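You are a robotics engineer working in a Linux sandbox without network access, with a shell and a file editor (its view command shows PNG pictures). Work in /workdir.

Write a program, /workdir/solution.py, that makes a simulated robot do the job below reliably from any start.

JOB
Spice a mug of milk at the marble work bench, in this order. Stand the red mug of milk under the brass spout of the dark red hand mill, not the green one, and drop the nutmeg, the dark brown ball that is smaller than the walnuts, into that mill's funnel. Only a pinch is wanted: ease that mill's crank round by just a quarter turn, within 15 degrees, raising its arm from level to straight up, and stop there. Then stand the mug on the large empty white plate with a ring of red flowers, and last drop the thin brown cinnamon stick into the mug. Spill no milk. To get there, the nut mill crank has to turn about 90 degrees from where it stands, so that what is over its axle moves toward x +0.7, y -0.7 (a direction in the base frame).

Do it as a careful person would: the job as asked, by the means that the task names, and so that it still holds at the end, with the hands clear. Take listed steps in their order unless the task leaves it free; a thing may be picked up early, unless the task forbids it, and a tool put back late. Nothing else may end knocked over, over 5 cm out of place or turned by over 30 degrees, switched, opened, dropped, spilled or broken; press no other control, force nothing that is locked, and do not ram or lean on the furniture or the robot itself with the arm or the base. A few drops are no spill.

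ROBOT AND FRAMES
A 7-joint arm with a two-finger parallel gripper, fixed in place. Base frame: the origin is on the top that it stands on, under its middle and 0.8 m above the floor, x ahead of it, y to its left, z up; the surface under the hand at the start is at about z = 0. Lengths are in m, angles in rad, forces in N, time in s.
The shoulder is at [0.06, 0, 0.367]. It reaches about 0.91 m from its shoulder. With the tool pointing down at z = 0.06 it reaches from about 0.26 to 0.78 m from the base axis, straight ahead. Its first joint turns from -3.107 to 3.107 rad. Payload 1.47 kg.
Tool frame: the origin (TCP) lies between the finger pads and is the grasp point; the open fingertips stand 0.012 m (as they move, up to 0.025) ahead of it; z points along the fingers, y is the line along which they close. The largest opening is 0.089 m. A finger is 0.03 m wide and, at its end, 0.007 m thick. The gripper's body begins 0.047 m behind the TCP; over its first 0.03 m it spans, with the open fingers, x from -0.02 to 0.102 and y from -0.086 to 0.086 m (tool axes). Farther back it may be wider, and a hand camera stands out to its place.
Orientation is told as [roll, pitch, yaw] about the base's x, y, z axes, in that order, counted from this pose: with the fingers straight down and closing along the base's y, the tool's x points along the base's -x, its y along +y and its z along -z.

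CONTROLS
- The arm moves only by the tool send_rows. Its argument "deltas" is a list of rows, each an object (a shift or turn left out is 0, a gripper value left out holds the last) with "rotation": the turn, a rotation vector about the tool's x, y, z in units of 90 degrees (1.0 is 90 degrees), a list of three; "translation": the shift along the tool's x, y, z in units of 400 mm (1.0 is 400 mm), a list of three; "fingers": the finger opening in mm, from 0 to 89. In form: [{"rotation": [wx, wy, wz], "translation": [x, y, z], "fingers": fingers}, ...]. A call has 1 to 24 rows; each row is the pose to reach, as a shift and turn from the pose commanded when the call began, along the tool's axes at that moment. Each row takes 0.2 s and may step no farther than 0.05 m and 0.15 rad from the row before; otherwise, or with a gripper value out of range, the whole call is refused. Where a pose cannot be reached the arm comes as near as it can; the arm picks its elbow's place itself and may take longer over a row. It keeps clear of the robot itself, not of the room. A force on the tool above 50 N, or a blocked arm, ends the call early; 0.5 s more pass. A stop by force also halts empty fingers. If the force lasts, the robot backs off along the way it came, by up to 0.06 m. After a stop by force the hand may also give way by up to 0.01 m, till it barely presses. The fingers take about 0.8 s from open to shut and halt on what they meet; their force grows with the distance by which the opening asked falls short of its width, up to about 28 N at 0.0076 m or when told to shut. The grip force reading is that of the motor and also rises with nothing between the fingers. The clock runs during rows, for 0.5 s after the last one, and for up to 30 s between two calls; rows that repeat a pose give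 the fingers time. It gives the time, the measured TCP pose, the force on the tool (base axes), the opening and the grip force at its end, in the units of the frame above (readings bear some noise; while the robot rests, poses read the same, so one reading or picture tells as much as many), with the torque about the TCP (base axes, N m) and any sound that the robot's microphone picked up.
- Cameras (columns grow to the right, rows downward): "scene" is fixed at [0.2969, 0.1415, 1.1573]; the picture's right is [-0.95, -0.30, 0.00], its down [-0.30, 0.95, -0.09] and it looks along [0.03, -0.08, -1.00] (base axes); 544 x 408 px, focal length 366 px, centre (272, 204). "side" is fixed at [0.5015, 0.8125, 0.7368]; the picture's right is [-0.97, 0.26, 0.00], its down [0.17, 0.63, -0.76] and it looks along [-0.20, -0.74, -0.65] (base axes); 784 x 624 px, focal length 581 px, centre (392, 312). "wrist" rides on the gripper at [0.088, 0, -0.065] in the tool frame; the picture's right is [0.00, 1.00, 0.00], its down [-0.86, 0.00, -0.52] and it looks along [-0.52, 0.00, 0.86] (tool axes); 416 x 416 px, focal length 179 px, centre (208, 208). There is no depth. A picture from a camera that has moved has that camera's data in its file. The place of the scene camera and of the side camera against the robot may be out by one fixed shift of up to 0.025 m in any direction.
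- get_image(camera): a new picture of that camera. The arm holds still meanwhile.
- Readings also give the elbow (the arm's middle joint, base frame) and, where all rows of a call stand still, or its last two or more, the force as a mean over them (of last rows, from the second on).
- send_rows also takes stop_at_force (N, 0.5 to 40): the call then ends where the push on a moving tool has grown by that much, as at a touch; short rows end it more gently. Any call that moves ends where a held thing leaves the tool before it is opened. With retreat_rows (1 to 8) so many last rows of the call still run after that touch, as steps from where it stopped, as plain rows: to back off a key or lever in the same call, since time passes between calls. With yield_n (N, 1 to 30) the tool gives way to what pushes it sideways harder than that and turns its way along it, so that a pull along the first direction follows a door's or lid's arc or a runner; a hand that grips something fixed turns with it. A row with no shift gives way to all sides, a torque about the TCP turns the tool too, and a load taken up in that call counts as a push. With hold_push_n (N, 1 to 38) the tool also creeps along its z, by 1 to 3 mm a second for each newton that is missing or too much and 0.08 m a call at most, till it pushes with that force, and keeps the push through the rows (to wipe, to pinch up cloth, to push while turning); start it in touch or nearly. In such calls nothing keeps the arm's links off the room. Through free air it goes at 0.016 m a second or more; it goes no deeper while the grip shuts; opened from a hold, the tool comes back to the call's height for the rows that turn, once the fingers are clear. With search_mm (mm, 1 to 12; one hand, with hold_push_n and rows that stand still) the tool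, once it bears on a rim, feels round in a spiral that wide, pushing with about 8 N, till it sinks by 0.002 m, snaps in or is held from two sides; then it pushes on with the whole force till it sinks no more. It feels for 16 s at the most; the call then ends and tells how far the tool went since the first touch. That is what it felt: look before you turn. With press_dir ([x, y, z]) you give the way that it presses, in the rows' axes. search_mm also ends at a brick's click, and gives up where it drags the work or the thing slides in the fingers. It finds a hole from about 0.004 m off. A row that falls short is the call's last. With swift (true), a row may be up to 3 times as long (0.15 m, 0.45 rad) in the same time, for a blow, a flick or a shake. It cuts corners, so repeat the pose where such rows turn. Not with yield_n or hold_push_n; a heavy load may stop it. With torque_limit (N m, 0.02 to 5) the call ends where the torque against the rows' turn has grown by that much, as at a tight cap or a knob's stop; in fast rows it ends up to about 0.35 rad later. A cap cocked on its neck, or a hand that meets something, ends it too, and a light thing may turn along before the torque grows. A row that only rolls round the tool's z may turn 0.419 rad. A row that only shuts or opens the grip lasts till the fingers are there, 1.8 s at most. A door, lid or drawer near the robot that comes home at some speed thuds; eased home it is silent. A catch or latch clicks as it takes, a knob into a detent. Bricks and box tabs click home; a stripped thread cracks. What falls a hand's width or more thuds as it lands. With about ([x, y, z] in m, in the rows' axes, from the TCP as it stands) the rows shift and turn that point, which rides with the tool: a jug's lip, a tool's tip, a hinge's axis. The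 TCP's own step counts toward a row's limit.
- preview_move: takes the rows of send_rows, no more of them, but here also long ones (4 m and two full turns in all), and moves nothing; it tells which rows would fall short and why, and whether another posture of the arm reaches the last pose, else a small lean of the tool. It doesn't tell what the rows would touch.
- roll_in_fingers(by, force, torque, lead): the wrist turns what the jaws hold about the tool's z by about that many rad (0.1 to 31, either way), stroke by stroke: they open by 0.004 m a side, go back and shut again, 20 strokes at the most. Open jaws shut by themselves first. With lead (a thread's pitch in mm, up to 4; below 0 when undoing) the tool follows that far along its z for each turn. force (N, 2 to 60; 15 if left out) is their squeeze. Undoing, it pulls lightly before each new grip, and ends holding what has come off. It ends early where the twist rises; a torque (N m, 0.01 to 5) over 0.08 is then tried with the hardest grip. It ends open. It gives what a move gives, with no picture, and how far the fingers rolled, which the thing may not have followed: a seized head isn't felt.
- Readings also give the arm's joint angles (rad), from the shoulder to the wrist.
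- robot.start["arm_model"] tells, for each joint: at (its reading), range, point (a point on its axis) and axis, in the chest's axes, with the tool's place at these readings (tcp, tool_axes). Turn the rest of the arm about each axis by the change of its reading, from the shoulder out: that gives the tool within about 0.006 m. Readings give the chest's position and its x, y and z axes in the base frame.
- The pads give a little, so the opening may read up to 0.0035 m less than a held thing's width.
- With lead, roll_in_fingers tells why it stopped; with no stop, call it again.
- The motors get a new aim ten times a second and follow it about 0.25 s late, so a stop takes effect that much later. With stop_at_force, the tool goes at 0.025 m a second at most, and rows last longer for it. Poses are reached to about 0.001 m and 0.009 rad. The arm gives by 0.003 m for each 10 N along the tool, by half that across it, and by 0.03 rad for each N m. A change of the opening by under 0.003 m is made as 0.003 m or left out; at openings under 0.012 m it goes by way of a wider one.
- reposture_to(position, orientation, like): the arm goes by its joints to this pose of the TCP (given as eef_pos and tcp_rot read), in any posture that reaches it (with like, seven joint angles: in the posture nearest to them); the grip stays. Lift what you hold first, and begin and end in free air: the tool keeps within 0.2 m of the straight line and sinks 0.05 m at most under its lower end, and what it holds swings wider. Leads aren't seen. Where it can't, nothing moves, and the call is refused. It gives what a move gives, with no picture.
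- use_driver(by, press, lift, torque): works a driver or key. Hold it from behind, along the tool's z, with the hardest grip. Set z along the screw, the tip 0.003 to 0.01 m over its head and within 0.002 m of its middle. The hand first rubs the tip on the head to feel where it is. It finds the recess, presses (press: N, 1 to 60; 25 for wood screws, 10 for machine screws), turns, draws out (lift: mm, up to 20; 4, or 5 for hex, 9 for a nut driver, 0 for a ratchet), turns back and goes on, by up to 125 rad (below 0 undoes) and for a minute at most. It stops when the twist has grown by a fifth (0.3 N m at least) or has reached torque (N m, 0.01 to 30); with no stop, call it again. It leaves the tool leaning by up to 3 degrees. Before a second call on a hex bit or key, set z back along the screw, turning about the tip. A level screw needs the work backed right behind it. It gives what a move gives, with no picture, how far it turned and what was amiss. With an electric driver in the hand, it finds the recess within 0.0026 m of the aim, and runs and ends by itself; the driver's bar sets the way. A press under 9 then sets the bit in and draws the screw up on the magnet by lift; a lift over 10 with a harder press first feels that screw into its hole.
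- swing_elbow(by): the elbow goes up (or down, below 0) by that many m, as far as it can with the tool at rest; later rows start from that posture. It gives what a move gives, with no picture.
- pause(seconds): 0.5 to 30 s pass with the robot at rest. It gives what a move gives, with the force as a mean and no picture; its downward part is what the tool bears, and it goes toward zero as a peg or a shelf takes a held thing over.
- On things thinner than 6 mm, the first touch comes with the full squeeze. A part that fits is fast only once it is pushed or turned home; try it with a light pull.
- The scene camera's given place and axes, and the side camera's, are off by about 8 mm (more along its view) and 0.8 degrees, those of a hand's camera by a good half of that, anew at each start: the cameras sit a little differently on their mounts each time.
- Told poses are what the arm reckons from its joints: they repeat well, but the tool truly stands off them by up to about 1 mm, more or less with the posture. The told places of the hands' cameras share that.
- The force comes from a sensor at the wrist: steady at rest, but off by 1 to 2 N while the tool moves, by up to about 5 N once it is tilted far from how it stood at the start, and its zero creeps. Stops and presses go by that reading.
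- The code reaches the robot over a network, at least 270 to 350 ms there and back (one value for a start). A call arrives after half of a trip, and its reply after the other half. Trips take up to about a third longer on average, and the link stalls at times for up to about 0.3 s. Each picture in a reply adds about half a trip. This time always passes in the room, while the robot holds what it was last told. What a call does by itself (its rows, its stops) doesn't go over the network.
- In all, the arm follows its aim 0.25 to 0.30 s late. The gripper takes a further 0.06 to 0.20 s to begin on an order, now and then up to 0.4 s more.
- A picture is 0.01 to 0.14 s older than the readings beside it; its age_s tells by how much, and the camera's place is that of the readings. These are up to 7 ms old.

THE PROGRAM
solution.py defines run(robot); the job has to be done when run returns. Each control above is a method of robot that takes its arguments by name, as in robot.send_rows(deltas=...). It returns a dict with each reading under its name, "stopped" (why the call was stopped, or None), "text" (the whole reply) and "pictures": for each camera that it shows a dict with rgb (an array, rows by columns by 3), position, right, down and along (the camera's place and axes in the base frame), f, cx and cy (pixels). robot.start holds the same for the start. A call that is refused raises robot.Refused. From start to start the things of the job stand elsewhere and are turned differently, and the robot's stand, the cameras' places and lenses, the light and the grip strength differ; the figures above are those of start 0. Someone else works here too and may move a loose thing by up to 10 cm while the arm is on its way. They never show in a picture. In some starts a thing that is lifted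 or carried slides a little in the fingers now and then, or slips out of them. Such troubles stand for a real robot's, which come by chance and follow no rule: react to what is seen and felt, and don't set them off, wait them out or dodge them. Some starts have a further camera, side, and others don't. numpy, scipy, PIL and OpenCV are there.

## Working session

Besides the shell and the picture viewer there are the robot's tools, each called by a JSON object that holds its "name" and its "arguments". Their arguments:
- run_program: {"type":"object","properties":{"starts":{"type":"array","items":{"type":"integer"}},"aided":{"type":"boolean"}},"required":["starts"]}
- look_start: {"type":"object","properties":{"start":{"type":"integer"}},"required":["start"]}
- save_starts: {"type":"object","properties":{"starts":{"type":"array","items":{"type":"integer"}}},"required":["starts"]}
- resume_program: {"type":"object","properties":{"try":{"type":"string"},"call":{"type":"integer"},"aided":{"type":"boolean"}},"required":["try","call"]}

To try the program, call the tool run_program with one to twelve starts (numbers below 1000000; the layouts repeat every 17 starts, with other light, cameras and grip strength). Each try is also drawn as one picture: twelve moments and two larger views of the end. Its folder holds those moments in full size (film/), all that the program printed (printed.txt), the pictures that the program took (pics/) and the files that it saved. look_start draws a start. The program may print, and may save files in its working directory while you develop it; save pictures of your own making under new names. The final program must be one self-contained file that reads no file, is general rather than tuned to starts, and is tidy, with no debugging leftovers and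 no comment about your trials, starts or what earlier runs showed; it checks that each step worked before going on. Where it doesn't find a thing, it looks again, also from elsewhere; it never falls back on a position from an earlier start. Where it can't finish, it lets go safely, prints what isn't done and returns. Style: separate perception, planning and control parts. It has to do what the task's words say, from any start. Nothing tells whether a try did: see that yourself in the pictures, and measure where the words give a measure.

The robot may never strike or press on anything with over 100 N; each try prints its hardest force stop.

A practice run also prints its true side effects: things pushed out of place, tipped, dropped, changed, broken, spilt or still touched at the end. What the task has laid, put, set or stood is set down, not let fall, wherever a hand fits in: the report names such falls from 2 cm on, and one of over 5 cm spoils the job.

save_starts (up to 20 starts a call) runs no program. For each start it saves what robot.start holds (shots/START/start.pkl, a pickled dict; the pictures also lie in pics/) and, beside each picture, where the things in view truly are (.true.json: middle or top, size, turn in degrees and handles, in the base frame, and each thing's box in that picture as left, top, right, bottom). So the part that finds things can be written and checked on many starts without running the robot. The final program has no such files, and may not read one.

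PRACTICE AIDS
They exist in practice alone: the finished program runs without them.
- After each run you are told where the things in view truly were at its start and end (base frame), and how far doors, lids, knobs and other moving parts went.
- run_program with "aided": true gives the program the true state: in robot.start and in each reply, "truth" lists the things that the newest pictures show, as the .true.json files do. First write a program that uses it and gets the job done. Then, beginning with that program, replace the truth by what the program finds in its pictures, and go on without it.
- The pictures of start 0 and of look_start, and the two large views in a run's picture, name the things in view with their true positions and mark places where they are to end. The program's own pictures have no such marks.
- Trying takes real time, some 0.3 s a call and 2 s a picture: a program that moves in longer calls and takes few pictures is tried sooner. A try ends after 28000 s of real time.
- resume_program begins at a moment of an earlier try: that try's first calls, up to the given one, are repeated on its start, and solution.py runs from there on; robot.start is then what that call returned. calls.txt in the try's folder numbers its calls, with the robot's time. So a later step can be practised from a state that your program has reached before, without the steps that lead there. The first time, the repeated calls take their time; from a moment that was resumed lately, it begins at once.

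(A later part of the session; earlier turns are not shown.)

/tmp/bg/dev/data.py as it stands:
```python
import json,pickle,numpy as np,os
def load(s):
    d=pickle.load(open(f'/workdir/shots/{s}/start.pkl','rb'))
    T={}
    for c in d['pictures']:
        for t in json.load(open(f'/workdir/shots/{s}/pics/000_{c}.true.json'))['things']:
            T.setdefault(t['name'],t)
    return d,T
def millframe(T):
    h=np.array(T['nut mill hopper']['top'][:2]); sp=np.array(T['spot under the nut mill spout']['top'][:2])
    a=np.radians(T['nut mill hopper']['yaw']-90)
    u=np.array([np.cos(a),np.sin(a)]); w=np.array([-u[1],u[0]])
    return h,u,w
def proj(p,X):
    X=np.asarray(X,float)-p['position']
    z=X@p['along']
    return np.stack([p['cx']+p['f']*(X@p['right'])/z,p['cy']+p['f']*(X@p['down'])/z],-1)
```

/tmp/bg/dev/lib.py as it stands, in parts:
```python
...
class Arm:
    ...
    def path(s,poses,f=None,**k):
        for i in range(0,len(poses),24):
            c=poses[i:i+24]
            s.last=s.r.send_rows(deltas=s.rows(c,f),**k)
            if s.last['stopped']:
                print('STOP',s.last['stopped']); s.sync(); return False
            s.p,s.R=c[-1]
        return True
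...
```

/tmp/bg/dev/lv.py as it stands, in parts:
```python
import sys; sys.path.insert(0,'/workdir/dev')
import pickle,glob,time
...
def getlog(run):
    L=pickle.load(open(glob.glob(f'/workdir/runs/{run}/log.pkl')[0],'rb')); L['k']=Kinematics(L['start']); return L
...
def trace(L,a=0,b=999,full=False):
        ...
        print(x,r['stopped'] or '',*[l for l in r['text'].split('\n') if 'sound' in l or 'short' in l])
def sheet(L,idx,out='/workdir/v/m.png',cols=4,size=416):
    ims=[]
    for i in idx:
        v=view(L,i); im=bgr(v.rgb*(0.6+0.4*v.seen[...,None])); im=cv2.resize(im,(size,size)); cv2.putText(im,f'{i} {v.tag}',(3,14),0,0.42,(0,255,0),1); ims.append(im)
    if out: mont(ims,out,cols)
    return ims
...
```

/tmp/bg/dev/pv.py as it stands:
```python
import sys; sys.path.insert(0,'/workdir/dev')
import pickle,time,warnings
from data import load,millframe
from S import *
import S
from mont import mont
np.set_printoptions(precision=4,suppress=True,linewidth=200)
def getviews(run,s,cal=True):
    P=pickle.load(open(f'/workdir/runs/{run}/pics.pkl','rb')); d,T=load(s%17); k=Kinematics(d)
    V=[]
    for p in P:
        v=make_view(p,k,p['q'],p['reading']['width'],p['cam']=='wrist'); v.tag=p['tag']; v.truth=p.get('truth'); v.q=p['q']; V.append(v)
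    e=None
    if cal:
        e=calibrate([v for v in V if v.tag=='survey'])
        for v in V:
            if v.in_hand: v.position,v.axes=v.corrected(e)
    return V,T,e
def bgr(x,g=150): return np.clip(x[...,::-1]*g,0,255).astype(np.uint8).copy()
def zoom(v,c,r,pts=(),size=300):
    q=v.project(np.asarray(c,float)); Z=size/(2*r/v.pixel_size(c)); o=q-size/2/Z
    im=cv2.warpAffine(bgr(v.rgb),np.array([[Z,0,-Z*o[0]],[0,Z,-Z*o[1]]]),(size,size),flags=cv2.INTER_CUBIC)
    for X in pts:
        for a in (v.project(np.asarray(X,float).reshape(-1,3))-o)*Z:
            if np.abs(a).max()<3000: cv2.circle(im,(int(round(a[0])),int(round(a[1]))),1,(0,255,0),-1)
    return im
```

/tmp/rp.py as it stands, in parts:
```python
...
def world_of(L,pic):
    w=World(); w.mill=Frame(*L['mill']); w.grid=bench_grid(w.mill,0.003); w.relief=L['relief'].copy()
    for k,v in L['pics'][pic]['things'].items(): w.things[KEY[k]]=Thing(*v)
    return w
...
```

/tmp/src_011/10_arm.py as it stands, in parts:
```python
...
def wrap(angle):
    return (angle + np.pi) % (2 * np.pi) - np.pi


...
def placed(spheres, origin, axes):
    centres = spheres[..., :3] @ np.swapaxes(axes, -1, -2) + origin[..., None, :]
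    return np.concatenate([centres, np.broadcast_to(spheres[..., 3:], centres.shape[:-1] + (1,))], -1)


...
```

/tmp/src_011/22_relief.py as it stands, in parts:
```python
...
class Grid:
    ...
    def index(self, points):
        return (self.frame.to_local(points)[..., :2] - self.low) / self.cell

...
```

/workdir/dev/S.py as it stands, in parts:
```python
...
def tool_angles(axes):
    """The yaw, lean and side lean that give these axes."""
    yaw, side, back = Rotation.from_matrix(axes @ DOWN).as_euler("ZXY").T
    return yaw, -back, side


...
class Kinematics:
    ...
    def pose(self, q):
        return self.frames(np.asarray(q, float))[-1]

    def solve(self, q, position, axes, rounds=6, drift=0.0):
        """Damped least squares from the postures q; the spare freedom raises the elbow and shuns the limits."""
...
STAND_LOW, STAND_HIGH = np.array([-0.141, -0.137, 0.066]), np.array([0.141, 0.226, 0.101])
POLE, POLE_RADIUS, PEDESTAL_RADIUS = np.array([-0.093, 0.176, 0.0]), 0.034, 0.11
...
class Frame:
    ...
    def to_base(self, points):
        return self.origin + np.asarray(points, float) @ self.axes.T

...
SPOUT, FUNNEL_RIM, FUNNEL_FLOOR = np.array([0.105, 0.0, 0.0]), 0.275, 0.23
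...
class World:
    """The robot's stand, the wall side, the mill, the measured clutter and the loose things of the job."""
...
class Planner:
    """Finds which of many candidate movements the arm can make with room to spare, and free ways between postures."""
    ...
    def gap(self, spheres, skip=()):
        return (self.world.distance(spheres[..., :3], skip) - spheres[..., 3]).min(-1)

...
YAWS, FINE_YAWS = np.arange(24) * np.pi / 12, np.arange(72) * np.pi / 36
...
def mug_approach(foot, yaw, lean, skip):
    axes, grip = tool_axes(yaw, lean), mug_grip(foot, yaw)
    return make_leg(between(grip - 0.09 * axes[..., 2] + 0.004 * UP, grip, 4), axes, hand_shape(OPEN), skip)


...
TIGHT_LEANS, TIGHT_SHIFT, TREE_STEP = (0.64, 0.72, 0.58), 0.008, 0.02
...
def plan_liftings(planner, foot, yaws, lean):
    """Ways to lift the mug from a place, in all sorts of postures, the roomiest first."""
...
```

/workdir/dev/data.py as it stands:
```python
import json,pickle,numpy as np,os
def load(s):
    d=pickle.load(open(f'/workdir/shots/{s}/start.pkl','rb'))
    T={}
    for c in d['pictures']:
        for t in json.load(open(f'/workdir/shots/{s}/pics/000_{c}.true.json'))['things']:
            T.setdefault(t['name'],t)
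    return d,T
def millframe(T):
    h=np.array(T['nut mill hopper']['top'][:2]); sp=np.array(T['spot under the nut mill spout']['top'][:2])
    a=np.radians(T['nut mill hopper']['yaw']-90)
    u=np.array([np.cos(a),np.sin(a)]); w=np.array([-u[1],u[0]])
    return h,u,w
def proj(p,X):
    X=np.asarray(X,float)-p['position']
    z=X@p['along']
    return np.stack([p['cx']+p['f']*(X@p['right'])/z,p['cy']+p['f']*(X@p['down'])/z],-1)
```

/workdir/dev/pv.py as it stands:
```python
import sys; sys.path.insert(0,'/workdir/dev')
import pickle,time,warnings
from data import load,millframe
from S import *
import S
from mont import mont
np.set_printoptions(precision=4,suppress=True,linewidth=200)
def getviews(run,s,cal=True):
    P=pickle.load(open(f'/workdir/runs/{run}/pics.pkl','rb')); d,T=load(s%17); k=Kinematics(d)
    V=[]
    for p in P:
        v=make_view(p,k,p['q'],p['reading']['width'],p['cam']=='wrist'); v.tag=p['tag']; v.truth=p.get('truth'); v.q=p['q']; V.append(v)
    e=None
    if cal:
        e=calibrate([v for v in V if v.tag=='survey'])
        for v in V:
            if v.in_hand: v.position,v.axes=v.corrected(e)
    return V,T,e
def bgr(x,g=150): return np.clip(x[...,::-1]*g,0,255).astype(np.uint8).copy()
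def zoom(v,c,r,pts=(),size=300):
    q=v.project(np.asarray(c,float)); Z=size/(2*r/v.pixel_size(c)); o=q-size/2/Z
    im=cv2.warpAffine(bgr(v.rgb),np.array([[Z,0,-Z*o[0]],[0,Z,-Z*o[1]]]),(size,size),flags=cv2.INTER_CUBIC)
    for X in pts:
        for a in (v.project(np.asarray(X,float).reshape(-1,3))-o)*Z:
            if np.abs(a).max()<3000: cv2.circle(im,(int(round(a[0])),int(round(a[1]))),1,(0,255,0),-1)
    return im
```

```bash
cd /workdir; export OMP_NUM_THREADS=1 OPENBLAS_NUM_THREADS=1; cat > /tmp/a.py <<'E'
import sys; sys.path.insert(0,'/workdir/dev')
from lv import *
L=getlog('011_start36')
L2=dict(L); 
import io,contextlib
b=io.StringIO()
with contextlib.redirect_stdout(b): trace(L,22,150,True)
print('\n'.join(l[:175].replace('move<carry<bring_mug<mug_to_mill','C') for l in b.getvalue().split('\n') if 'PIC' not in l))
E
python3 /tmp/a.py
```

```text
22 take_mug<mug_to_mill t76 p[-0.41   0.033  0.478] w89.0 g0 F[-0.3 -0.2  1.3] q[-2.4  -0.21 -0.48  1.92 -0.68  1.35  1.52] dq0.06 
23 take_mug<mug_to_mill t80 p[-0.246 -0.029  0.132] w89.0 g0 F[-0.5 -1.4  0.6] q[-1.46  0.86 -1.28  2.42  0.46  1.05 -1.09] dq0.03 
25 move<follow<take_mug<mug_to_mill t82 p[-0.238 -0.014  0.107] w89.0 g0 F[-0.7 -0.9  0.6] q[-1.52  0.87 -1.2   2.45  0.5   0.96 -1.11] 
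26 feel<take_mug<mug_to_mill t86 p[-0.22   0.016  0.056] w89.0 g0 F[-0.5 -1.2  0.7] q[-1.65  0.92 -1.02  2.52  0.6   0.78 -1.17] 
27 grip<take_mug<mug_to_mill t88 p[-0.22   0.016  0.056] w73.9 g28 F[-0.9 -1.2  0.7] q[-1.66  0.92 -1.02  2.51  0.6   0.78 -1.18] 
28 C t90 p[-0.219  0.018  0.089] w73.9 g27 F[-0.6 -1.1 -2.1] q[-1.55  0.88 -1.16  2.55  0.55  0.85 -1.17] 
30 C t92 p[-0.241  0.019  0.107] w73.9 g27 F[-0.3 -1.4 -2.1] q[-1.68  0.9  -1.2   2.4   0.53  1.03 -1.07] 
32 C t94 p[-0.265  0.019  0.12 ] w73.9 g28 F[-0.3 -1.1 -2.5] q[-1.84  0.93 -1.2   2.24  0.54  1.22 -0.96] 
34 C t96 p[-0.289  0.02   0.136] w73.9 g27 F[-0.2 -1.3 -3. ] q[-1.99  0.96 -1.21  2.08  0.58  1.4  -0.84] 
36 C t98 p[-0.299  0.032  0.115] w73.9 g27 F[-0.3 -1.  -2.9] q[-2.1   1.01 -1.15  2.02  0.63  1.4  -0.8 ] 
38 C t100 p[-0.319  0.042  0.107] w73.9 g27 F[-0.4 -1.1 -3.4] q[-2.24  1.05 -1.11  1.9   0.68  1.48 -0.7 ] 
40 C t102 p[-0.343  0.048  0.11 ] w73.9 g27 F[-0.4 -0.9 -3.9] q[-2.4   1.08 -1.09  1.77  0.75  1.6  -0.54] 
42 C t105 p[-0.367  0.057  0.113] w73.9 g27 F[-0.4 -0.4 -3.9] q[-2.52  1.11 -1.09  1.65  0.84  1.7  -0.39] 
44 C t107 p[-0.387  0.043  0.114] w73.9 g27 F[-0.5 -0.3 -3.7] q[-2.56  1.12 -1.07  1.58  0.89  1.74 -0.28] 
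46 C t109 p[-0.399  0.013  0.113] w73.9 g27 F[-0.4 -0.3 -3.9] q[-2.53  1.12 -1.05  1.54  0.89  1.73 -0.24] 
48 C t111 p[-0.41  -0.018  0.111] w73.9 g27 F[-0.3 -0.5 -3.7] q[-2.51  1.13 -1.02  1.48  0.9   1.75 -0.2 ] 
50 C t113 p[-0.418 -0.051  0.11 ] w73.9 g27 F[-0.4 -0.5 -3.9] q[-2.48  1.15 -1.01  1.43  0.92  1.77 -0.15] 
52 C t115 p[-0.426 -0.083  0.108] w73.9 g27 F[-0.2 -0.5 -3.7] q[-2.46  1.16 -0.98  1.37  0.93  1.77 -0.11] 
54 C t117 p[-0.429 -0.116  0.107] w73.9 g27 F[-0.2 -0.6 -3.6] q[-2.44  1.17 -0.96  1.32  0.93  1.78 -0.06] 
56 C t119 p[-0.43  -0.149  0.105] w73.9 g27 F[-0.2 -0.5 -3.8] q[-2.41  1.18 -0.93  1.27  0.94  1.78 -0.03] 
58 C t122 p[-0.421 -0.179  0.105] w73.9 g27 F[-0.3 -0.7 -3.7] q[-2.35  1.19 -0.94  1.26  0.95  1.79 -0.02] 
60 C t124 p[-0.403 -0.208  0.104] w73.9 g28 F[-0.3 -0.5 -3.7] q[-2.27  1.17 -0.93  1.3   0.93  1.77 -0.03] 
62 C t126 p[-0.383 -0.235  0.105] w73.9 g27 F[-0.5 -0.6 -3.6] q[-2.19  1.14 -0.92  1.34  0.91  1.75 -0.05] 
64 C t128 p[-0.361 -0.26   0.105] w73.9 g28 F[-0.7 -0.7 -3.4] q[-2.12  1.12 -0.91  1.38  0.9   1.73 -0.06] 
66 C t130 p[-0.338 -0.283  0.104] w73.9 g27 F[-0.2 -0.9 -3.4] q[-2.04  1.1  -0.9   1.42  0.88  1.71 -0.06] 
68 C t132 p[-0.313 -0.305  0.104] w73.9 g27 F[-0.5 -0.9 -3.5] q[-1.96  1.1  -0.91  1.44  0.87  1.71 -0.08] 
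70 C t134 p[-0.287 -0.326  0.103] w73.9 g27 F[-0.3 -0.8 -3.3] q[-1.87  1.07 -0.9   1.5   0.86  1.67 -0.09] 
72 C t136 p[-0.259 -0.345  0.104] w73.9 g27 F[-0.5 -0.9 -3.1] q[-1.8   1.05 -0.88  1.52  0.84  1.66 -0.1 ] 
74 C t138 p[-0.236 -0.354  0.104] w73.9 g27 F[-0.5 -1.2 -3.1] q[-1.74  1.02 -0.88  1.58  0.85  1.63 -0.07] 
76 C t140 p[-0.23  -0.348  0.106] w73.9 g27 F[-0.3 -0.7 -3.2] q[-1.71  0.97 -0.93  1.71  0.96  1.6   0.04] 
78 C t142 p[-0.223 -0.341  0.108] w73.9 g27 F[-0.5 -0.7 -3.7] q[-1.68  0.9  -0.96  1.87  1.07  1.54  0.15] 
80 C t145 p[-0.216 -0.334  0.11 ] w73.9 g27 F[-0.3 -0.3 -4. ] q[-1.63  0.84 -1.    2.02  1.17  1.47  0.27] 
82 C t147 p[-0.209 -0.328  0.113] w73.9 g27 F[-0.3  0.  -4.4] q[-1.55  0.77 -1.06  2.17  1.3   1.4   0.36] 
84 C t149 p[-0.21  -0.323  0.115] w73.9 g27 F[-0.3 -0.1 -4.2] q[-1.49  0.71 -1.1   2.3   1.42  1.3   0.48] 
86 C t151 p[-0.225 -0.324  0.121] w73.9 g27 F[-0.2  0.3 -4.3] q[-1.44  0.67 -1.13  2.37  1.54  1.21  0.6 ] 
88 C t153 p[-0.239 -0.324  0.123] w73.9 g27 F[-0.7  0.5 -4.6] q[-1.37  0.65 -1.17  2.43  1.68  1.11  0.73] 
90 C t155 p[-0.225 -0.343  0.133] w73.9 g27 F[-0.4  0.5 -4.2] q[-1.25  0.6  -1.2   2.46  1.72  1.01  0.82] 
92 C t157 p[-0.214 -0.368  0.135] w73.9 g27 F[-0.6  0.8 -4.3] q[-1.15  0.58 -1.18  2.47  1.82  0.9   0.91] 
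94 C t159 p[-0.194 -0.393  0.128] w73.9 g28 F[-0.6  0.7 -4. ] q[-1.13  0.61 -1.12  2.44  1.89  0.87  0.94] 
96 C t162 p[-0.171 -0.406  0.12 ] w73.9 g27 F[-0.4  0.5 -4.2] q[-1.08  0.61 -1.09  2.44  1.92  0.84  0.94] 
98 C t164 p[-0.145 -0.386  0.125] w73.9 g27 F[-0.3  0.4 -4.1] q[-0.98  0.51 -1.14  2.54  1.94  0.79  0.89] 
100 C t166 p[-0.121 -0.365  0.128] w73.9 g27 F[-0.4  0.6 -4.4] q[-0.87  0.4  -1.22  2.64  1.94  0.71  0.83] 
102 C t168 p[-0.098 -0.341  0.135] w73.9 g27 F[-0.4  0.6 -4.1] q[-0.66  0.23 -1.38  2.73  1.98  0.57  0.76] 
104 C t170 p[-0.085 -0.314  0.15 ] w73.9 g26 F[-0.6  0.5 -3.9] q[-0.04  0.31 -1.91  2.85  2.07  0.52  0.89] 
106 C t172 p[-0.069 -0.292  0.164] w73.9 g27 F[-0.6  0.5 -3.9] q[ 0.26  0.53 -2.05  2.98  2.12  0.53  1.14] 
108 C t174 p[-0.036 -0.295  0.161] w73.9 g27 F[-0.7  0.7 -3.9] q[ 0.35  0.57 -2.07  3.02  2.06  0.62  1.1 ] 
110 C t176 p[-0.007 -0.301  0.163] w73.9 g28 F[-0.2  0.5 -4.1] q[ 0.39  0.59 -2.1   3.02  1.94  0.72  1.06] 
112 C t178 p[ 0.019 -0.306  0.168] w73.9 g27 F[-0.5  0.6 -4.6] q[ 0.4   0.57 -2.16  3.    1.75  0.82  0.98] 
114 C t180 p[ 0.045 -0.311  0.172] w73.9 g27 F[-0.6  0.1 -4.4] q[ 0.38  0.54 -2.17  2.95  1.61  0.92  0.88] 
116 C t183 p[ 0.077 -0.306  0.171] w73.9 g28 F[-0.3  0.  -4.2] q[ 0.48  0.6  -2.14  2.98  1.66  0.95  0.92] 
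118 C t185 p[ 0.108 -0.299  0.17 ] w73.9 g27 F[-0.4 -0.2 -4.4] q[ 0.66  0.68 -2.1   3.03  1.78  0.92  1.03] 
120 C t188 p[ 0.14  -0.286  0.167] w73.9 g27 F[-0.3 -0.1 -4.1] q[ 1.49  0.4  -2.75  3.03  1.88  0.4   0.96] 
122 C t190 p[ 0.169 -0.27   0.166] w73.9 g27 F[-0.3 -0.3 -4.2] q[ 1.68  0.41 -2.73  3.04  2.09  0.31  0.93] 
124 C t192 p[ 0.196 -0.252  0.163] w73.9 g27 F[-0.2  0.  -4.4] q[ 1.87  0.4  -2.84  3.04  2.14  0.29  0.84] 
126 C t195 p[ 0.221 -0.229  0.161] w73.9 g27 F[-0.3 -0.1 -4.4] q[ 2.12  0.4  -3.    3.05  2.14  0.26  0.79] 
128 C t196 p[ 0.225 -0.226  0.161] w73.9 g27 F[ 0.1 -0.2 -4. ] q[ 2.14  0.4  -2.99  3.05  2.12  0.26  0.8 ]  out of reach, approached as far as 
129 feel<set_mug_down<recover t205 p[ 0.226 -0.226  0.141] w73.9 g27 F[-0.1  0.  -3.1] q[ 1.96  0.28 -2.86  3.02  2.28  0.34  0.6 ] stopped in row 4: the force on the tool cha
130 feel<set_mug_down<recover t207 p[ 0.225 -0.226  0.141] w73.6 g26 F[ 0.  -0.1 -4.3] q[ 1.96  0.28 -2.85  3.02  2.28  0.35  0.61] stopped in row 2: the force on the tool cha
131 grip<set_mug_down<recover t208 p[ 0.226 -0.226  0.141] w89.0 g0 F[ 0.  -0.4 -1.6] q[ 1.96  0.28 -2.85  3.02  2.28  0.35  0.61] 
132 move<follow<set_mug_down<recover t209 p[ 0.222 -0.224  0.146] w89.0 g0 F[ 0.  -0.3 -1.7] q[ 1.98  0.33 -2.87  3.05  2.22  0.33  0.68]  out of reach, approached as far as t
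133 look_at<locate<known<mug_to_mill t211 p[ 0.206 -0.374  0.245] w89.0 g0 F[-0.5  0.4 -2.6] q[ 1.59  0.24 -2.66  2.61  2.65  0.    0.66] dq0.13 
134 look_at<locate<known<mug_to_mill t213 p[ 0.202 -0.201  0.169] w89.0 g0 F[-0.1 -0.2  0.1] q[ 1.05 -0.39 -1.78  2.47  2.58 -0.77  0.49] dq0.05 
136 look_at<locate<known<mug_to_mill t215 p[ 0.23  -0.229  0.262] w89.0 g0 F[-0.1  0.4 -0.4] q[ 1.43 -0.43 -1.86  2.21  2.46 -1.26 -0.28] dq0.06 
138 look_at<locate<known<mug_to_mill t218 p[ 0.209 -0.378  0.206] w89.0 g0 F[-0.2  0.  -1.6] q[ 0.41 -0.4  -1.36  2.59  1.73 -0.38 -1.09] dq0.02 
139 look_at<locate<known<mug_to_mill t220 p[ 0.2   -0.24   0.155] w89.0 g0 F[-0.4 -0.7 -1.4] q[-0.62 -0.34 -0.86  2.97  1.03  0.54 -1.91] dq0.01 
140 look_at<locate<known<mug_to_mill t222 p[ 0.229 -0.228  0.262] w89.0 g0 F[ 0.4 -0.7  0.4] q[-0.75 -0.4  -0.4   2.61  0.19  1.14 -2.25] dq0.02 
142 look_at<locate<known<mug_to_mill t224 p[ 0.221 -0.26   0.262] w89.0 g0 F[-0.3 -0.4  0.6] q[-0.72 -0.4  -0.52  2.6   0.19  1.06 -2.08] dq0.03 
144 look_at<locate<known<mug_to_mill REFUSED it found no way there; nothing moved [ 0.284 -1.    -1.009  2.465 -0.147  2.273 -2.542] [ 0.086 -0.083  0.382]
145 look_at<locate<known<mug_to_mill REFUSED it found no way there; nothing moved [-0.021 -0.378 -0.533  2.498 -0.165  2.365 -2.374] [ 0.084 -0.066  0.408]
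146 look_at<locate<known<mug_to_mill REFUSED it found no way there; nothing moved [-0.58  -0.572  0.082  2.511  0.162  2.257 -2.832] [0.129 0.008 0.404]
147 look_at<locate<known<mug_to_mill t232 p[ 0.267 -0.121  0.25 ] w89.0 g0 F[0.1 0.  0.1] q[-0.18 -0.76 -0.28  2.88 -0.32  1.07  2.14] dq0.02 
149 look_at<locate<known<mug_to_mill t235 p[ 0.258 -0.341  0.269] w89.0 g0 F[-0.4  0.3 -2.1] q[-0.5  -0.51 -0.64  2.81 -1.5   0.36  1.96] dq0.02 
```

View /workdir/runs/011_start36/film.png

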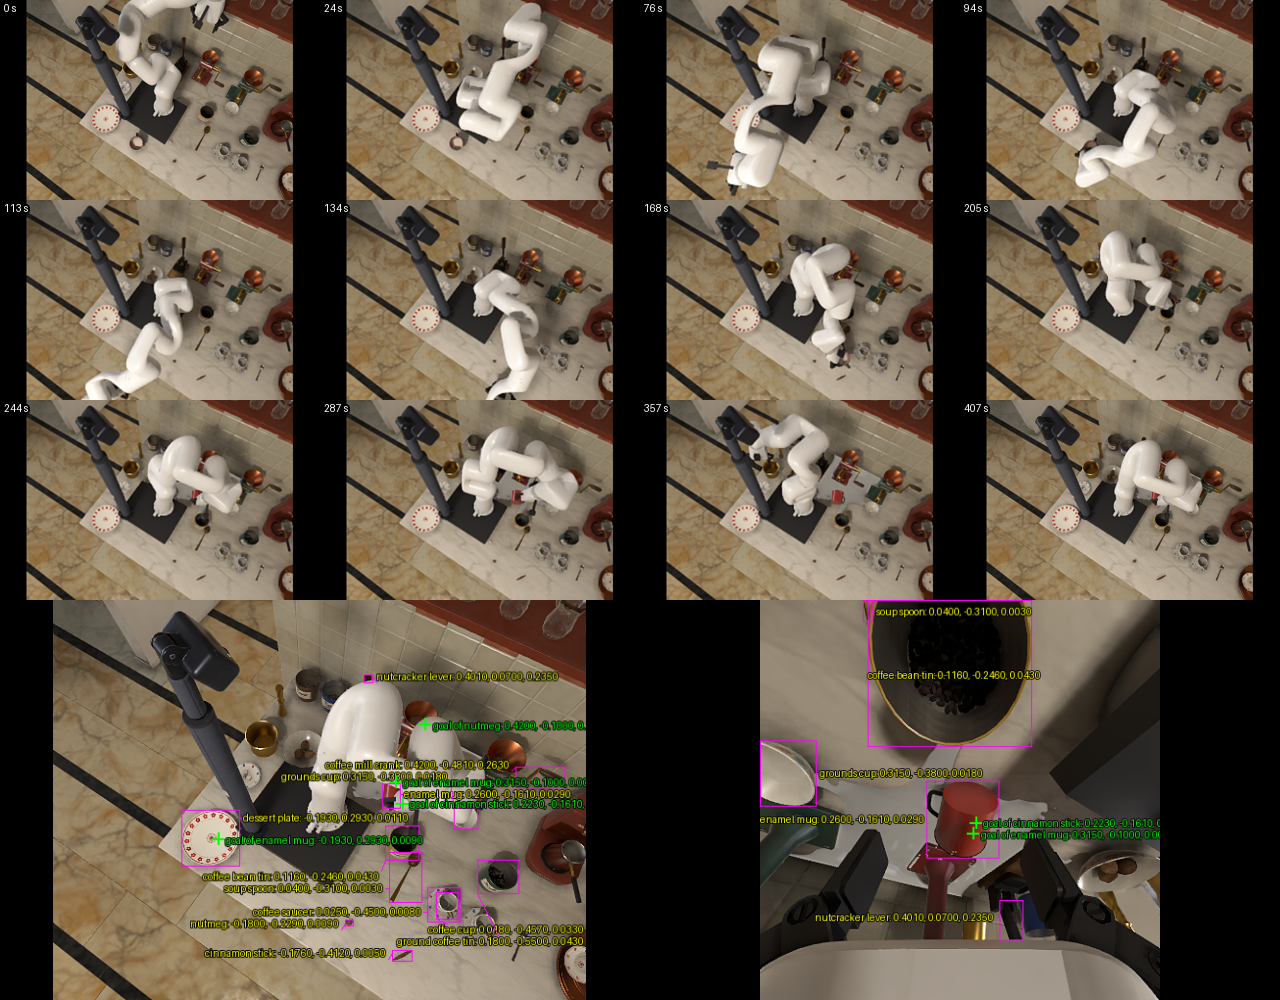

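```bash
cd /workdir; export OMP_NUM_THREADS=1 OPENBLAS_NUM_THREADS=1; cat /tmp/rp.py | head -30; cat > /tmp/a.py <<'E'
import sys; sys.path.insert(0,'/workdir/dev')
from lv import *
L=getlog('011_start40')
print([(round(c['wall']),round(c['reply']['t'])) for c in L['calls'][::25] if 'reply' in c and 't' in c['reply']])
L=getlog('011_start36'); k=L['k']; P=Planner(k,World())
print(k.low,k.high,STAND_LOW,STAND_HIGH)
cs=[c for c in L['calls'][27:129] if c['name']=='send_rows']
q=np.array(cs[0]['reply']['joint angles'])[None]; prev=q[0]
for c in cs[1:]:
    real=np.array(c['reply']['joint angles']); p0,a0=k.pose(prev); p1,a1=k.pose(real)
    sl=Slerp([0,1],Rotation.from_matrix([a0,a1])); q1=prev[None]
    for s in np.linspace(0,1,5)[1:]:
        q,_=k.solve(q,(p0+(p1-p0)*s)[None],sl([s]).as_matrix(),3); q1,_=k.solve(q1,(p0+(p1-p0)*s)[None],sl([s]).as_matrix(),3)
    print(np.round(real,2),np.round(q[0],2),'one-step err',np.abs(q1[0]-real).max().round(2),'yaw',np.degrees(tool_angles(a1)[0]).round()); prev=real
E
python3 /tmp/a.py | awk 'NR<3||NR%2==0||NR>36'
```

```text
import sys; sys.path.insert(0,'/workdir/dev')
from lv import *
KEY={'mug':'mug','plate':'plate','nutmeg':NUTMEG,'cinnamon stick':CINNAMON}
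def world_of(L,pic):
    w=World(); w.mill=Frame(*L['mill']); w.grid=bench_grid(w.mill,0.003); w.relief=L['relief'].copy()
    for k,v in L['pics'][pic]['things'].items(): w.things[KEY[k]]=Thing(*v)
    return w
if __name__=='__main__':
  for run in ('35','38','45','34','41','46'):
    L=getlog('009_start'+run)
    i=[j for j,c in enumerate(L['calls']) if 'pick' in c['where'] and c['name']=='reposture_to' and 'locate' not in c['where']][0]
    q=np.array([c for c in L['calls'][:i] if 'joint angles' in c.get('reply',{})][-1]['reply']['joint angles'])
    pic=[j for j,p in enumerate(L['pics']) if p['call']>i][0]
    w=world_of(L,pic); mouth=w.mill.to_base([0,0,FUNNEL_FLOOR+0.028])
    for seed in range(3):
        pl=Planner(L['k'],w); pl.random=np.random.default_rng(seed); t=time.time()
        P=plan_pick(pl,q,NUTMEG,w.things[NUTMEG],mouth); p=P[0]
        held=hold_of(NUTMEG,w.things[NUTMEG],p.legs[1].positions[-1],p.legs[1].axes[-1])
        D=plan_delivery(pl,p.postures[:1],[0.],[held],mouth)
        print(run,q.round(1),len(P),round(p.cost,1),p.postures[0].round(1),'deliv',len(D),'route',len(pl.route(q,p.postures[0],hand_shape(OPEN)) or []),round(time.time()-t,1))
[(20, 7), (140, 68), (282, 108), (727, 212), (1148, 315), (1351, 369), (1515, 410), (1679, 451), (1821, 490), (1958, 531), (2129, 559), (2367, 608)]
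[-3.054 -2.025 -3.054 -0.052 -3.054 -1.658 -3.054] [3.054 2.059 3.054 3.159 3.054 3.107 3.054] [-0.141 -0.137  0.066] [0.141 0.226 0.101]
[-1.68  0.9  -1.2   2.4   0.53  1.03 -1.07] [-1.68  0.9  -1.19  2.4   0.53  1.03 -1.07] one-step err 0.0 yaw 48.0
[-1.99  0.96 -1.21  2.08  0.58  1.4  -0.84] [-1.99  0.95 -1.2   2.08  0.58  1.39 -0.83] one-step err 0.01 yaw 20.0
[-2.24  1.05 -1.11  1.9   0.68  1.48 -0.7 ] [-2.24  1.05 -1.12  1.9   0.69  1.48 -0.71] one-step err 0.01 yaw 6.0
[-2.52  1.11 -1.09  1.65  0.84  1.7  -0.39] [-2.53  1.11 -1.09  1.65  0.84  1.7  -0.38] one-step err 0.01 yaw -22.0
[-2.53  1.12 -1.05  1.54  0.89  1.73 -0.24] [-2.53  1.13 -1.06  1.54  0.9   1.74 -0.24] one-step err 0.01 yaw -24.0
[-2.48  1.15 -1.01  1.43  0.92  1.77 -0.15] [-2.48  1.15 -1.01  1.43  0.92  1.77 -0.15] one-step err 0.02 yaw -20.0
[-2.44  1.17 -0.96  1.32  0.93  1.78 -0.06] [-2.43  1.18 -0.97  1.32  0.94  1.79 -0.07] one-step err 0.01 yaw -16.0
[-2.35  1.19 -0.94  1.26  0.95  1.79 -0.02] [-2.35  1.19 -0.93  1.26  0.94  1.79 -0.02] one-step err 0.02 yaw -11.0
[-2.19  1.14 -0.92  1.34  0.91  1.75 -0.05] [-2.19  1.15 -0.92  1.34  0.91  1.75 -0.05] one-step err 0.0 yaw -2.0
[-2.04  1.1  -0.9   1.42  0.88  1.71 -0.06] [-2.03  1.11 -0.91  1.42  0.89  1.71 -0.07] one-step err 0.0 yaw 5.0
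[-1.87  1.07 -0.9   1.5   0.86  1.67 -0.09] [-1.87  1.07 -0.9   1.5   0.86  1.67 -0.09] one-step err 0.0 yaw 14.0
[-1.74  1.02 -0.88  1.58  0.85  1.63 -0.07] [-1.73  1.02 -0.89  1.58  0.86  1.64 -0.07] one-step err 0.0 yaw 18.0
[-1.68  0.9  -0.96  1.87  1.07  1.54  0.15] [-1.68  0.9  -0.96  1.87  1.07  1.54  0.15] one-step err 0.0 yaw -9.0
[-1.55  0.77 -1.06  2.17  1.3   1.4   0.36] [-1.56  0.77 -1.05  2.18  1.29  1.39  0.36] one-step err 0.01 yaw -37.0
[-1.44  0.67 -1.13  2.37  1.54  1.21  0.6 ] [-1.44  0.67 -1.13  2.37  1.54  1.21  0.6 ] one-step err 0.0 yaw -64.0
[-1.25  0.6  -1.2   2.46  1.72  1.01  0.82] [-1.26  0.59 -1.19  2.46  1.72  1.    0.82] one-step err 0.0 yaw -81.0
[-1.13  0.61 -1.12  2.44  1.89  0.87  0.94] [-1.13  0.6  -1.12  2.44  1.89  0.86  0.93] one-step err 0.0 yaw -87.0
[-1.08  0.61 -1.09  2.44  1.92  0.84  0.94] [-1.09  0.61 -1.09  2.44  1.91  0.84  0.94] one-step err 0.0 yaw -85.0
[-0.98  0.51 -1.14  2.54  1.94  0.79  0.89] [-0.99  0.51 -1.14  2.54  1.94  0.79  0.89] one-step err 0.0 yaw -84.0
[-0.87  0.4  -1.22  2.64  1.94  0.71  0.83] [-0.87  0.4  -1.22  2.63  1.94  0.71  0.83] one-step err 0.0 yaw -83.0
[-0.66  0.23 -1.38  2.73  1.98  0.57  0.76] [-0.68  0.21 -1.36  2.73  1.98  0.56  0.75] one-step err 0.02 yaw -84.0
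[-0.04  0.31 -1.91  2.85  2.07  0.52  0.89] [-0.77 -0.21 -1.28  2.73  2.38  0.13  0.28] one-step err 0.02 yaw -91.0
[ 0.26  0.53 -2.05  2.98  2.12  0.53  1.14] [-1.19 -0.29 -0.9   2.8   2.77  0.07 -0.06] one-step err 0.0 yaw -98.0
[ 0.35  0.57 -2.07  3.02  2.06  0.62  1.1 ] [-1.04 -0.34 -0.96  2.82  2.64  0.06 -0.02] one-step err 0.0 yaw -88.0
[ 0.39  0.59 -2.1   3.02  1.94  0.72  1.06] [-0.85 -0.42 -1.07  2.82  2.46  0.01  0.03] one-step err 0.0 yaw -76.0
[ 0.4   0.57 -2.16  3.    1.75  0.82  0.98] [-0.6  -0.61 -1.24  2.78  2.24 -0.15  0.04] one-step err 0.01 yaw -63.0
[ 0.38  0.54 -2.17  2.95  1.61  0.92  0.88] [-0.39 -0.85 -1.37  2.72  2.13 -0.36 -0.07] one-step err 0.01 yaw -49.0
[ 0.48  0.6  -2.14  2.98  1.66  0.95  0.92] [-0.34 -0.79 -1.33  2.75  2.15 -0.3  -0.03] one-step err 0.01 yaw -46.0
[ 0.66  0.68 -2.1   3.03  1.78  0.92  1.03] [-0.36 -0.61 -1.19  2.81  2.24 -0.15  0.07] one-step err 0.01 yaw -47.0
[ 1.49  0.4  -2.75  3.03  1.88  0.4   0.96] [-0.44 -0.46 -0.97  2.86  2.41 -0.03  0.09] one-step err 0.7 yaw -48.0
[ 1.68  0.41 -2.73  3.04  2.09  0.31  0.93] [-0.54 -0.39 -0.75  2.89  2.61  0.04  0.05] one-step err 0.1 yaw -48.0
[ 1.87  0.4  -2.84  3.04  2.14  0.29  0.84] [-0.46 -0.4  -0.73  2.91  2.6   0.05  0.05] one-step err 0.16 yaw -42.0
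[ 2.12  0.4  -3.    3.05  2.14  0.26  0.79] [-0.35 -0.42 -0.74  2.93  2.55  0.05  0.08] one-step err 0.19 yaw -34.0
[ 2.14  0.4  -2.99  3.05  2.12  0.26  0.8 ] [-0.32 -0.42 -0.73  2.93  2.55  0.04  0.08] one-step err 0.01 yaw -33.0
```

```bash
cd /workdir; export OMP_NUM_THREADS=1 OPENBLAS_NUM_THREADS=1; sed -n 95,151p src/10_arm.py; cat > /tmp/a.py <<'E'
import sys; sys.path.insert(0,'/workdir/dev'); sys.path.insert(0,'/tmp')
from rp import *
for run in ('011_start53','011_start36'):
    L=getlog(run); w=world_of(L,12); P=Planner(L['k'],w); print(run,w.mill.origin,w.mill.yaw,w.things['mug'])
    mug=w.things['mug']; t=time.time()
    for lean in TIGHT_LEANS:
        goal=w.mill.to_base(SPOUT+[0.010,0,0])
        print(lean,len(plan_liftings(P, mug.position, FINE_YAWS[np.abs(np.cos(FINE_YAWS - mug.yaw)) > 0.6], lean)),len(plan_liftings(P,goal,FINE_YAWS,lean)),time.time()-t)
L=getlog('011_start53'); w=world_of(L,12); P=Planner(L['k'],w)
for du,dw in ((0.010,0),(0.018,0),(0.012,0.012),(0.012,-0.012),(0,0.016),(0,-0.016)):
    goal=w.mill.to_base(SPOUT+[du,dw,0])
    for lean in (0.2,0.3,0.4,0.5,0.64):
        ap=mug_approach(goal,FINE_YAWS,lean,("mug","handle","plate"))
        g=P.gap(placed(ap.hand,ap.positions,ap.axes),ap.skip).min(1)
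        print(du,dw,lean,' '.join(f'{int(round(np.degrees(wrap(y))))}:{1000*x:.0f}' for y,x in zip(FINE_YAWS,g) if x>0))
E
python3 /tmp/a.py
```

```text
            self.offsets.append(axes.T @ (point - before))
            before = point
            if i < 7:
                axes = axes @ turn(JOINT_AXES[i], model["at"][i])
        self.mount = axes.T @ np.array(model["tool_axes"]).T
        self.mount = Rotation.from_matrix(self.mount).as_matrix()
        self.shoulder = points[0]

    def frames(self, q):
        """Origins and axes of the seven joints and, last, of the tool."""
        axes, origin, out = np.eye(3), np.zeros(q.shape[:-1] + (3,)), []
        for i in range(7):
            origin = origin + axes @ self.offsets[i]
            axes = axes @ turn(JOINT_AXES[i], q[..., i])
            out.append((origin, axes))
        return out + [(origin + axes @ self.offsets[7], axes @ self.mount)]

    def pose(self, q):
        return self.frames(np.asarray(q, float))[-1]

    def solve(self, q, position, axes, rounds=6, drift=0.0):
        """Damped least squares from the postures q; the spare freedom raises the elbow and shuns the limits."""
        q = np.array(q, float)
        for n in range(rounds + 1):
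            frames = self.frames(q)
            tcp, now = frames[-1]
            error = np.concatenate([position - tcp, 0.3 * rotation_between(now, axes)], -1)
            if n == rounds:
                return q, np.linalg.norm(error, axis=-1) < 5e-4
            spin = np.stack([frames[i][1][..., JOINT_AXES[i]] for i in range(7)], -2)
            origin = np.stack([frames[i][0] for i in range(7)], -2)
            rows = np.concatenate([np.cross(spin, tcp[..., None, :] - origin), 0.3 * spin], -1)
            wish = np.zeros_like(q)
            if drift and n < rounds - 3:
                wish[..., :3] = 4 * np.cross(spin[..., :3, :], frames[3][0][..., None, :] - self.shoulder)[..., 2]
                wish += 6 * (np.maximum(self.low + 0.5 - q, 0) - np.maximum(q - self.high + 0.5, 0))
                wish = drift * np.clip(wish, -1, 1)
            error = error - np.einsum("...ji,...j->...i", rows, wish)
            damping = 1e-5 + 0.02 * np.sum(error ** 2, -1)[..., None, None]
            square = np.swapaxes(rows, -1, -2) @ rows + damping * np.eye(6)
            step = (rows @ np.linalg.solve(square, error[..., None]))[..., 0] + wish
            step /= np.maximum(1, np.abs(step).max(-1, keepdims=True) / 0.5)
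            q = np.clip(q + step, self.low + 0.03, self.high - 0.03)

    def spheres(self, q, hand):
        """The arm's links and then the hand, each as an array of (x, y, z, radius) in the base frame."""
        frames = self.frames(np.asarray(q, float))
        return [placed(s, *f) for s, f in zip(LINK_SPHERES + [hand], frames[:6] + frames[7:])]


def placed(spheres, origin, axes):
    centres = spheres[..., :3] @ np.swapaxes(axes, -1, -2) + origin[..., None, :]
    return np.concatenate([centres, np.broadcast_to(spheres[..., 3:], centres.shape[:-1] + (1,))], -1)


STAND_LOW, STAND_HIGH = np.array([-0.141, -0.137, 0.066]), np.array([0.141, 0.226, 0.101])
POLE, POLE_RADIUS, PEDESTAL_RADIUS = np.array([-0.093, 0.176, 0.0]), 0.034, 0.11
011_start53 [ 0.421 -0.104  0.   ] 3.152092653589793 Thing(position=array([-0.215,  0.019,  0.   ]), yaw=np.float64(0.5934119456780721))
0.64 0 11 0.5190610885620117
0.72 0 4 0.945953369140625
0.58 0 8 1.275890827178955
011_start36 [ 0.422 -0.101  0.   ] 3.141592653589793 Thing(position=array([-0.216,  0.022,  0.   ]), yaw=np.float64(0.5934119456780721))
0.64 40 13 1.004326343536377
0.72 32 12 1.9444167613983154
0.58 38 9 2.6901352405548096
0.01 0 0.2 
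0.01 0 0.3 
0.01 0 0.4 
0.01 0 0.5 
0.01 0 0.64 20:0 25:3 -70:3 -65:4 -60:5 -55:6 -50:7 -45:8 -40:8 -35:3
0.018 0 0.2 
0.018 0 0.3 
0.018 0 0.4 
0.018 0 0.5 20:1 25:5 -60:0 -55:1 -50:2 -45:3 -40:3 -35:4 -30:4 -25:1
0.018 0 0.64 25:4 -75:6 -70:9 -65:10 -60:11 -55:12 -50:13 -45:11 -40:4
0.012 0.012 0.2 
0.012 0.012 0.3 
0.012 0.012 0.4 
0.012 0.012 0.5 15:3 20:3
0.012 0.012 0.64 20:4 -60:1 -55:2 -50:4 -45:5 -40:6 -35:2
0.012 -0.012 0.2 
0.012 -0.012 0.3 
0.012 -0.012 0.4 
0.012 -0.012 0.5 -70:1 -65:2 -60:2 -55:2 -50:3 -45:3 -40:3 -35:3 -30:3 -25:3 -20:2
0.012 -0.012 0.64 25:3 30:3 -70:1 -65:3 -60:6 -55:3 -50:1
0 0.016 0.2 
0 0.016 0.3 
0 0.016 0.4 
0 0.016 0.5 
0 0.016 0.64 15:5 20:0
0 -0.016 0.2 
0 -0.016 0.3 
0 -0.016 0.4 
0 -0.016 0.5 
0 -0.016 0.64 
```

```bash
cd /workdir; export OMP_NUM_THREADS=1 OPENBLAS_NUM_THREADS=1; cat src/22_relief.py | sed -n 25,99p; cat > /tmp/a.py <<'E'
import sys; sys.path.insert(0,'/workdir/dev'); sys.path.insert(0,'/tmp')
from rp import *
ims=[]
for run in ('011_start53','011_start36'):
    L=getlog(run); w=world_of(L,12); P=Planner(L['k'],w)
    mug=w.things['mug']
    for sk in ((),('clutter',)):
        ap=mug_approach(mug.position,FINE_YAWS,0.64,("mug","handle","plate")+sk)
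        g=P.gap(placed(ap.hand,ap.positions,ap.axes),ap.skip).min(1)
        print(run,sk,' '.join(f'{int(round(np.degrees(wrap(y))))}:{1000*x:.0f}' for y,x in zip(FINE_YAWS,g) if x>0))
    im=cv2.applyColorMap(np.uint8(np.clip(w.relief/0.2,0,1)*255),cv2.COLORMAP_JET)
    for p in (mug.position,np.zeros(3),POLE):
        ij=w.grid.index(p[None])[0]; cv2.circle(im,(int(ij[1]),int(ij[0])),13,(255,255,255),1)
    ims.append(cv2.resize(im,None,fx=2,fy=2))
cv2.imwrite('/workdir/v/m.png',np.hstack(ims))
E
python3 /tmp/a.py
```

```text
        self.local = np.dstack([x, y, 0 * x])
        self.points = frame.to_base(self.local)
        self.shape = x.shape

    def index(self, points):
        return (self.frame.to_local(points)[..., :2] - self.low) / self.cell

    def point(self, index):
        return self.frame.to_base([*(self.low + self.cell * np.asarray(index)), 0.0])

    def near(self, point, radius):
        return np.linalg.norm(self.points[..., :2] - point[:2], axis=-1) < radius


def bench_grid(mill, cell):
    return Grid(mill, (-0.06, -0.62), (0.78, 0.62), cell)


def box_distance(points, low, high):
    out = np.maximum(low - points, points - high)
    return np.sqrt(np.einsum("...i,...i", *[np.maximum(out, 0)] * 2)) + np.minimum(out.max(-1), 0)


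def blurred(image, sigma):
    return cv2.GaussianBlur(image, (0, 0), sigma)


def disc(radius):
    return cv2.getStructuringElement(cv2.MORPH_ELLIPSE, (2 * round(radius) + 1,) * 2)


def steep_enough(view, points, slope):
    return np.linalg.norm(points[..., :2] - view.position[:2], axis=-1) < slope * (view.position[2] - points[..., 2])


def measure_relief(views, grid):
    """The height of each cell: the level at which the views' local patterns agree, where they clearly do."""
    levels = np.arange(0, 0.17, 0.005)
    features = []
    for view in views:
        log = np.log(view.rgb + 0.15)
        features.append(np.dstack([log.mean(2), log[..., 0] - log[..., 1], log[..., 2] - log[..., 1]]))
    agreement, counts = [], []
    for level in levels:
        total, squares, count = 0, 0, 0
        for view, image in zip(views, features):
            values, seen = view.sample(grid.points + level * UP, image)
            seen = cv2.erode((seen & steep_enough(view, grid.points, 1.35)).astype(np.float32), disc(3))
            values = values - blurred(values, 2.0)
            values *= (seen / np.sqrt(blurred(np.einsum("ijk,ijk->ij", values, values), 1.8) + 0.015 ** 2))[..., None]
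            total, squares, count = total + values, squares + np.einsum("ijk,ijk->ij", values, values), count + seen
        shared = np.einsum("ijk,ijk->ij", total, total) - squares
        agreement.append(blurred(shared / (count * (count - 1) + 2.5), 1.6))
        counts.append(count)
    agreement = np.array(agreement)
    best, height = agreement.max(0), levels[agreement.argmax(0)]
    raised = (best > 0.3) & (best > agreement[0] + 0.08) & (height > 0.004)
    raised &= box_distance(grid.points + 0.08 * UP, STAND_LOW, STAND_HIGH) > 0.008
    labels, number = ndimage.label(raised)
    girth = grid.cell * np.sqrt(np.bincount(labels.ravel()))
    tall = ndimage.mean(height, labels, np.arange(number + 1))
    raised &= (girth > np.maximum(0.009, 0.3 * tall))[labels]
    height = fill_hollows(ndimage.median_filter(np.where(raised, height, 0), 3), levels)
    hidden = (np.max(counts[:8], 0) < 3) & (box_distance(grid.points + 0.08 * UP, STAND_LOW, STAND_HIGH) > 0.07)
    hidden = cv2.morphologyEx(hidden.astype(np.uint8), cv2.MORPH_OPEN, disc(6))
    return np.maximum(height + 0.005 * (height > 0), UNSEEN_HEIGHT * hidden)


def fill_hollows(height, levels):
    """Only the rims of tins, cups and bowls show well, so what a rim encloses counts as solid."""
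    filled = height.copy()
    for level in levels[1:]:
        closed = ndimage.binary_fill_holes(cv2.dilate((height >= level - 1e-4).astype(np.uint8), disc(3)))
        filled = np.maximum(filled, level * cv2.erode(closed.astype(np.uint8), disc(3)))
    return filled
011_start53 () 
011_start53 ('clutter',) 0:53 5:53 10:52 15:48 20:44 25:41 30:37 35:34 40:31 45:29 50:23 55:17 60:11 65:5 -65:5 -60:11 -55:17 -50:23 -45:29 -40:31 -35:34 -30:37 -25:41 -20:44 -15:48 -10:52 -5:53
011_start36 () 0:28 5:24 10:24 15:23 20:22 25:18 30:12 35:9 40:7 45:8 50:12 55:16 60:12 65:6 70:0 -70:0 -65:6 -60:10 -55:13 -50:9 -45:3 -40:4 -35:5 -30:9 -25:12 -20:15 -15:20 -10:24 -5:25
011_start36 ('clutter',) 0:53 5:53 10:53 15:49 20:45 25:42 30:38 35:35 40:32 45:30 50:24 55:18 60:12 65:6 70:0 -70:0 -65:6 -60:12 -55:18 -50:24 -45:30 -40:32 -35:35 -30:38 -25:42 -20:45 -15:49 -10:53 -5:53
```

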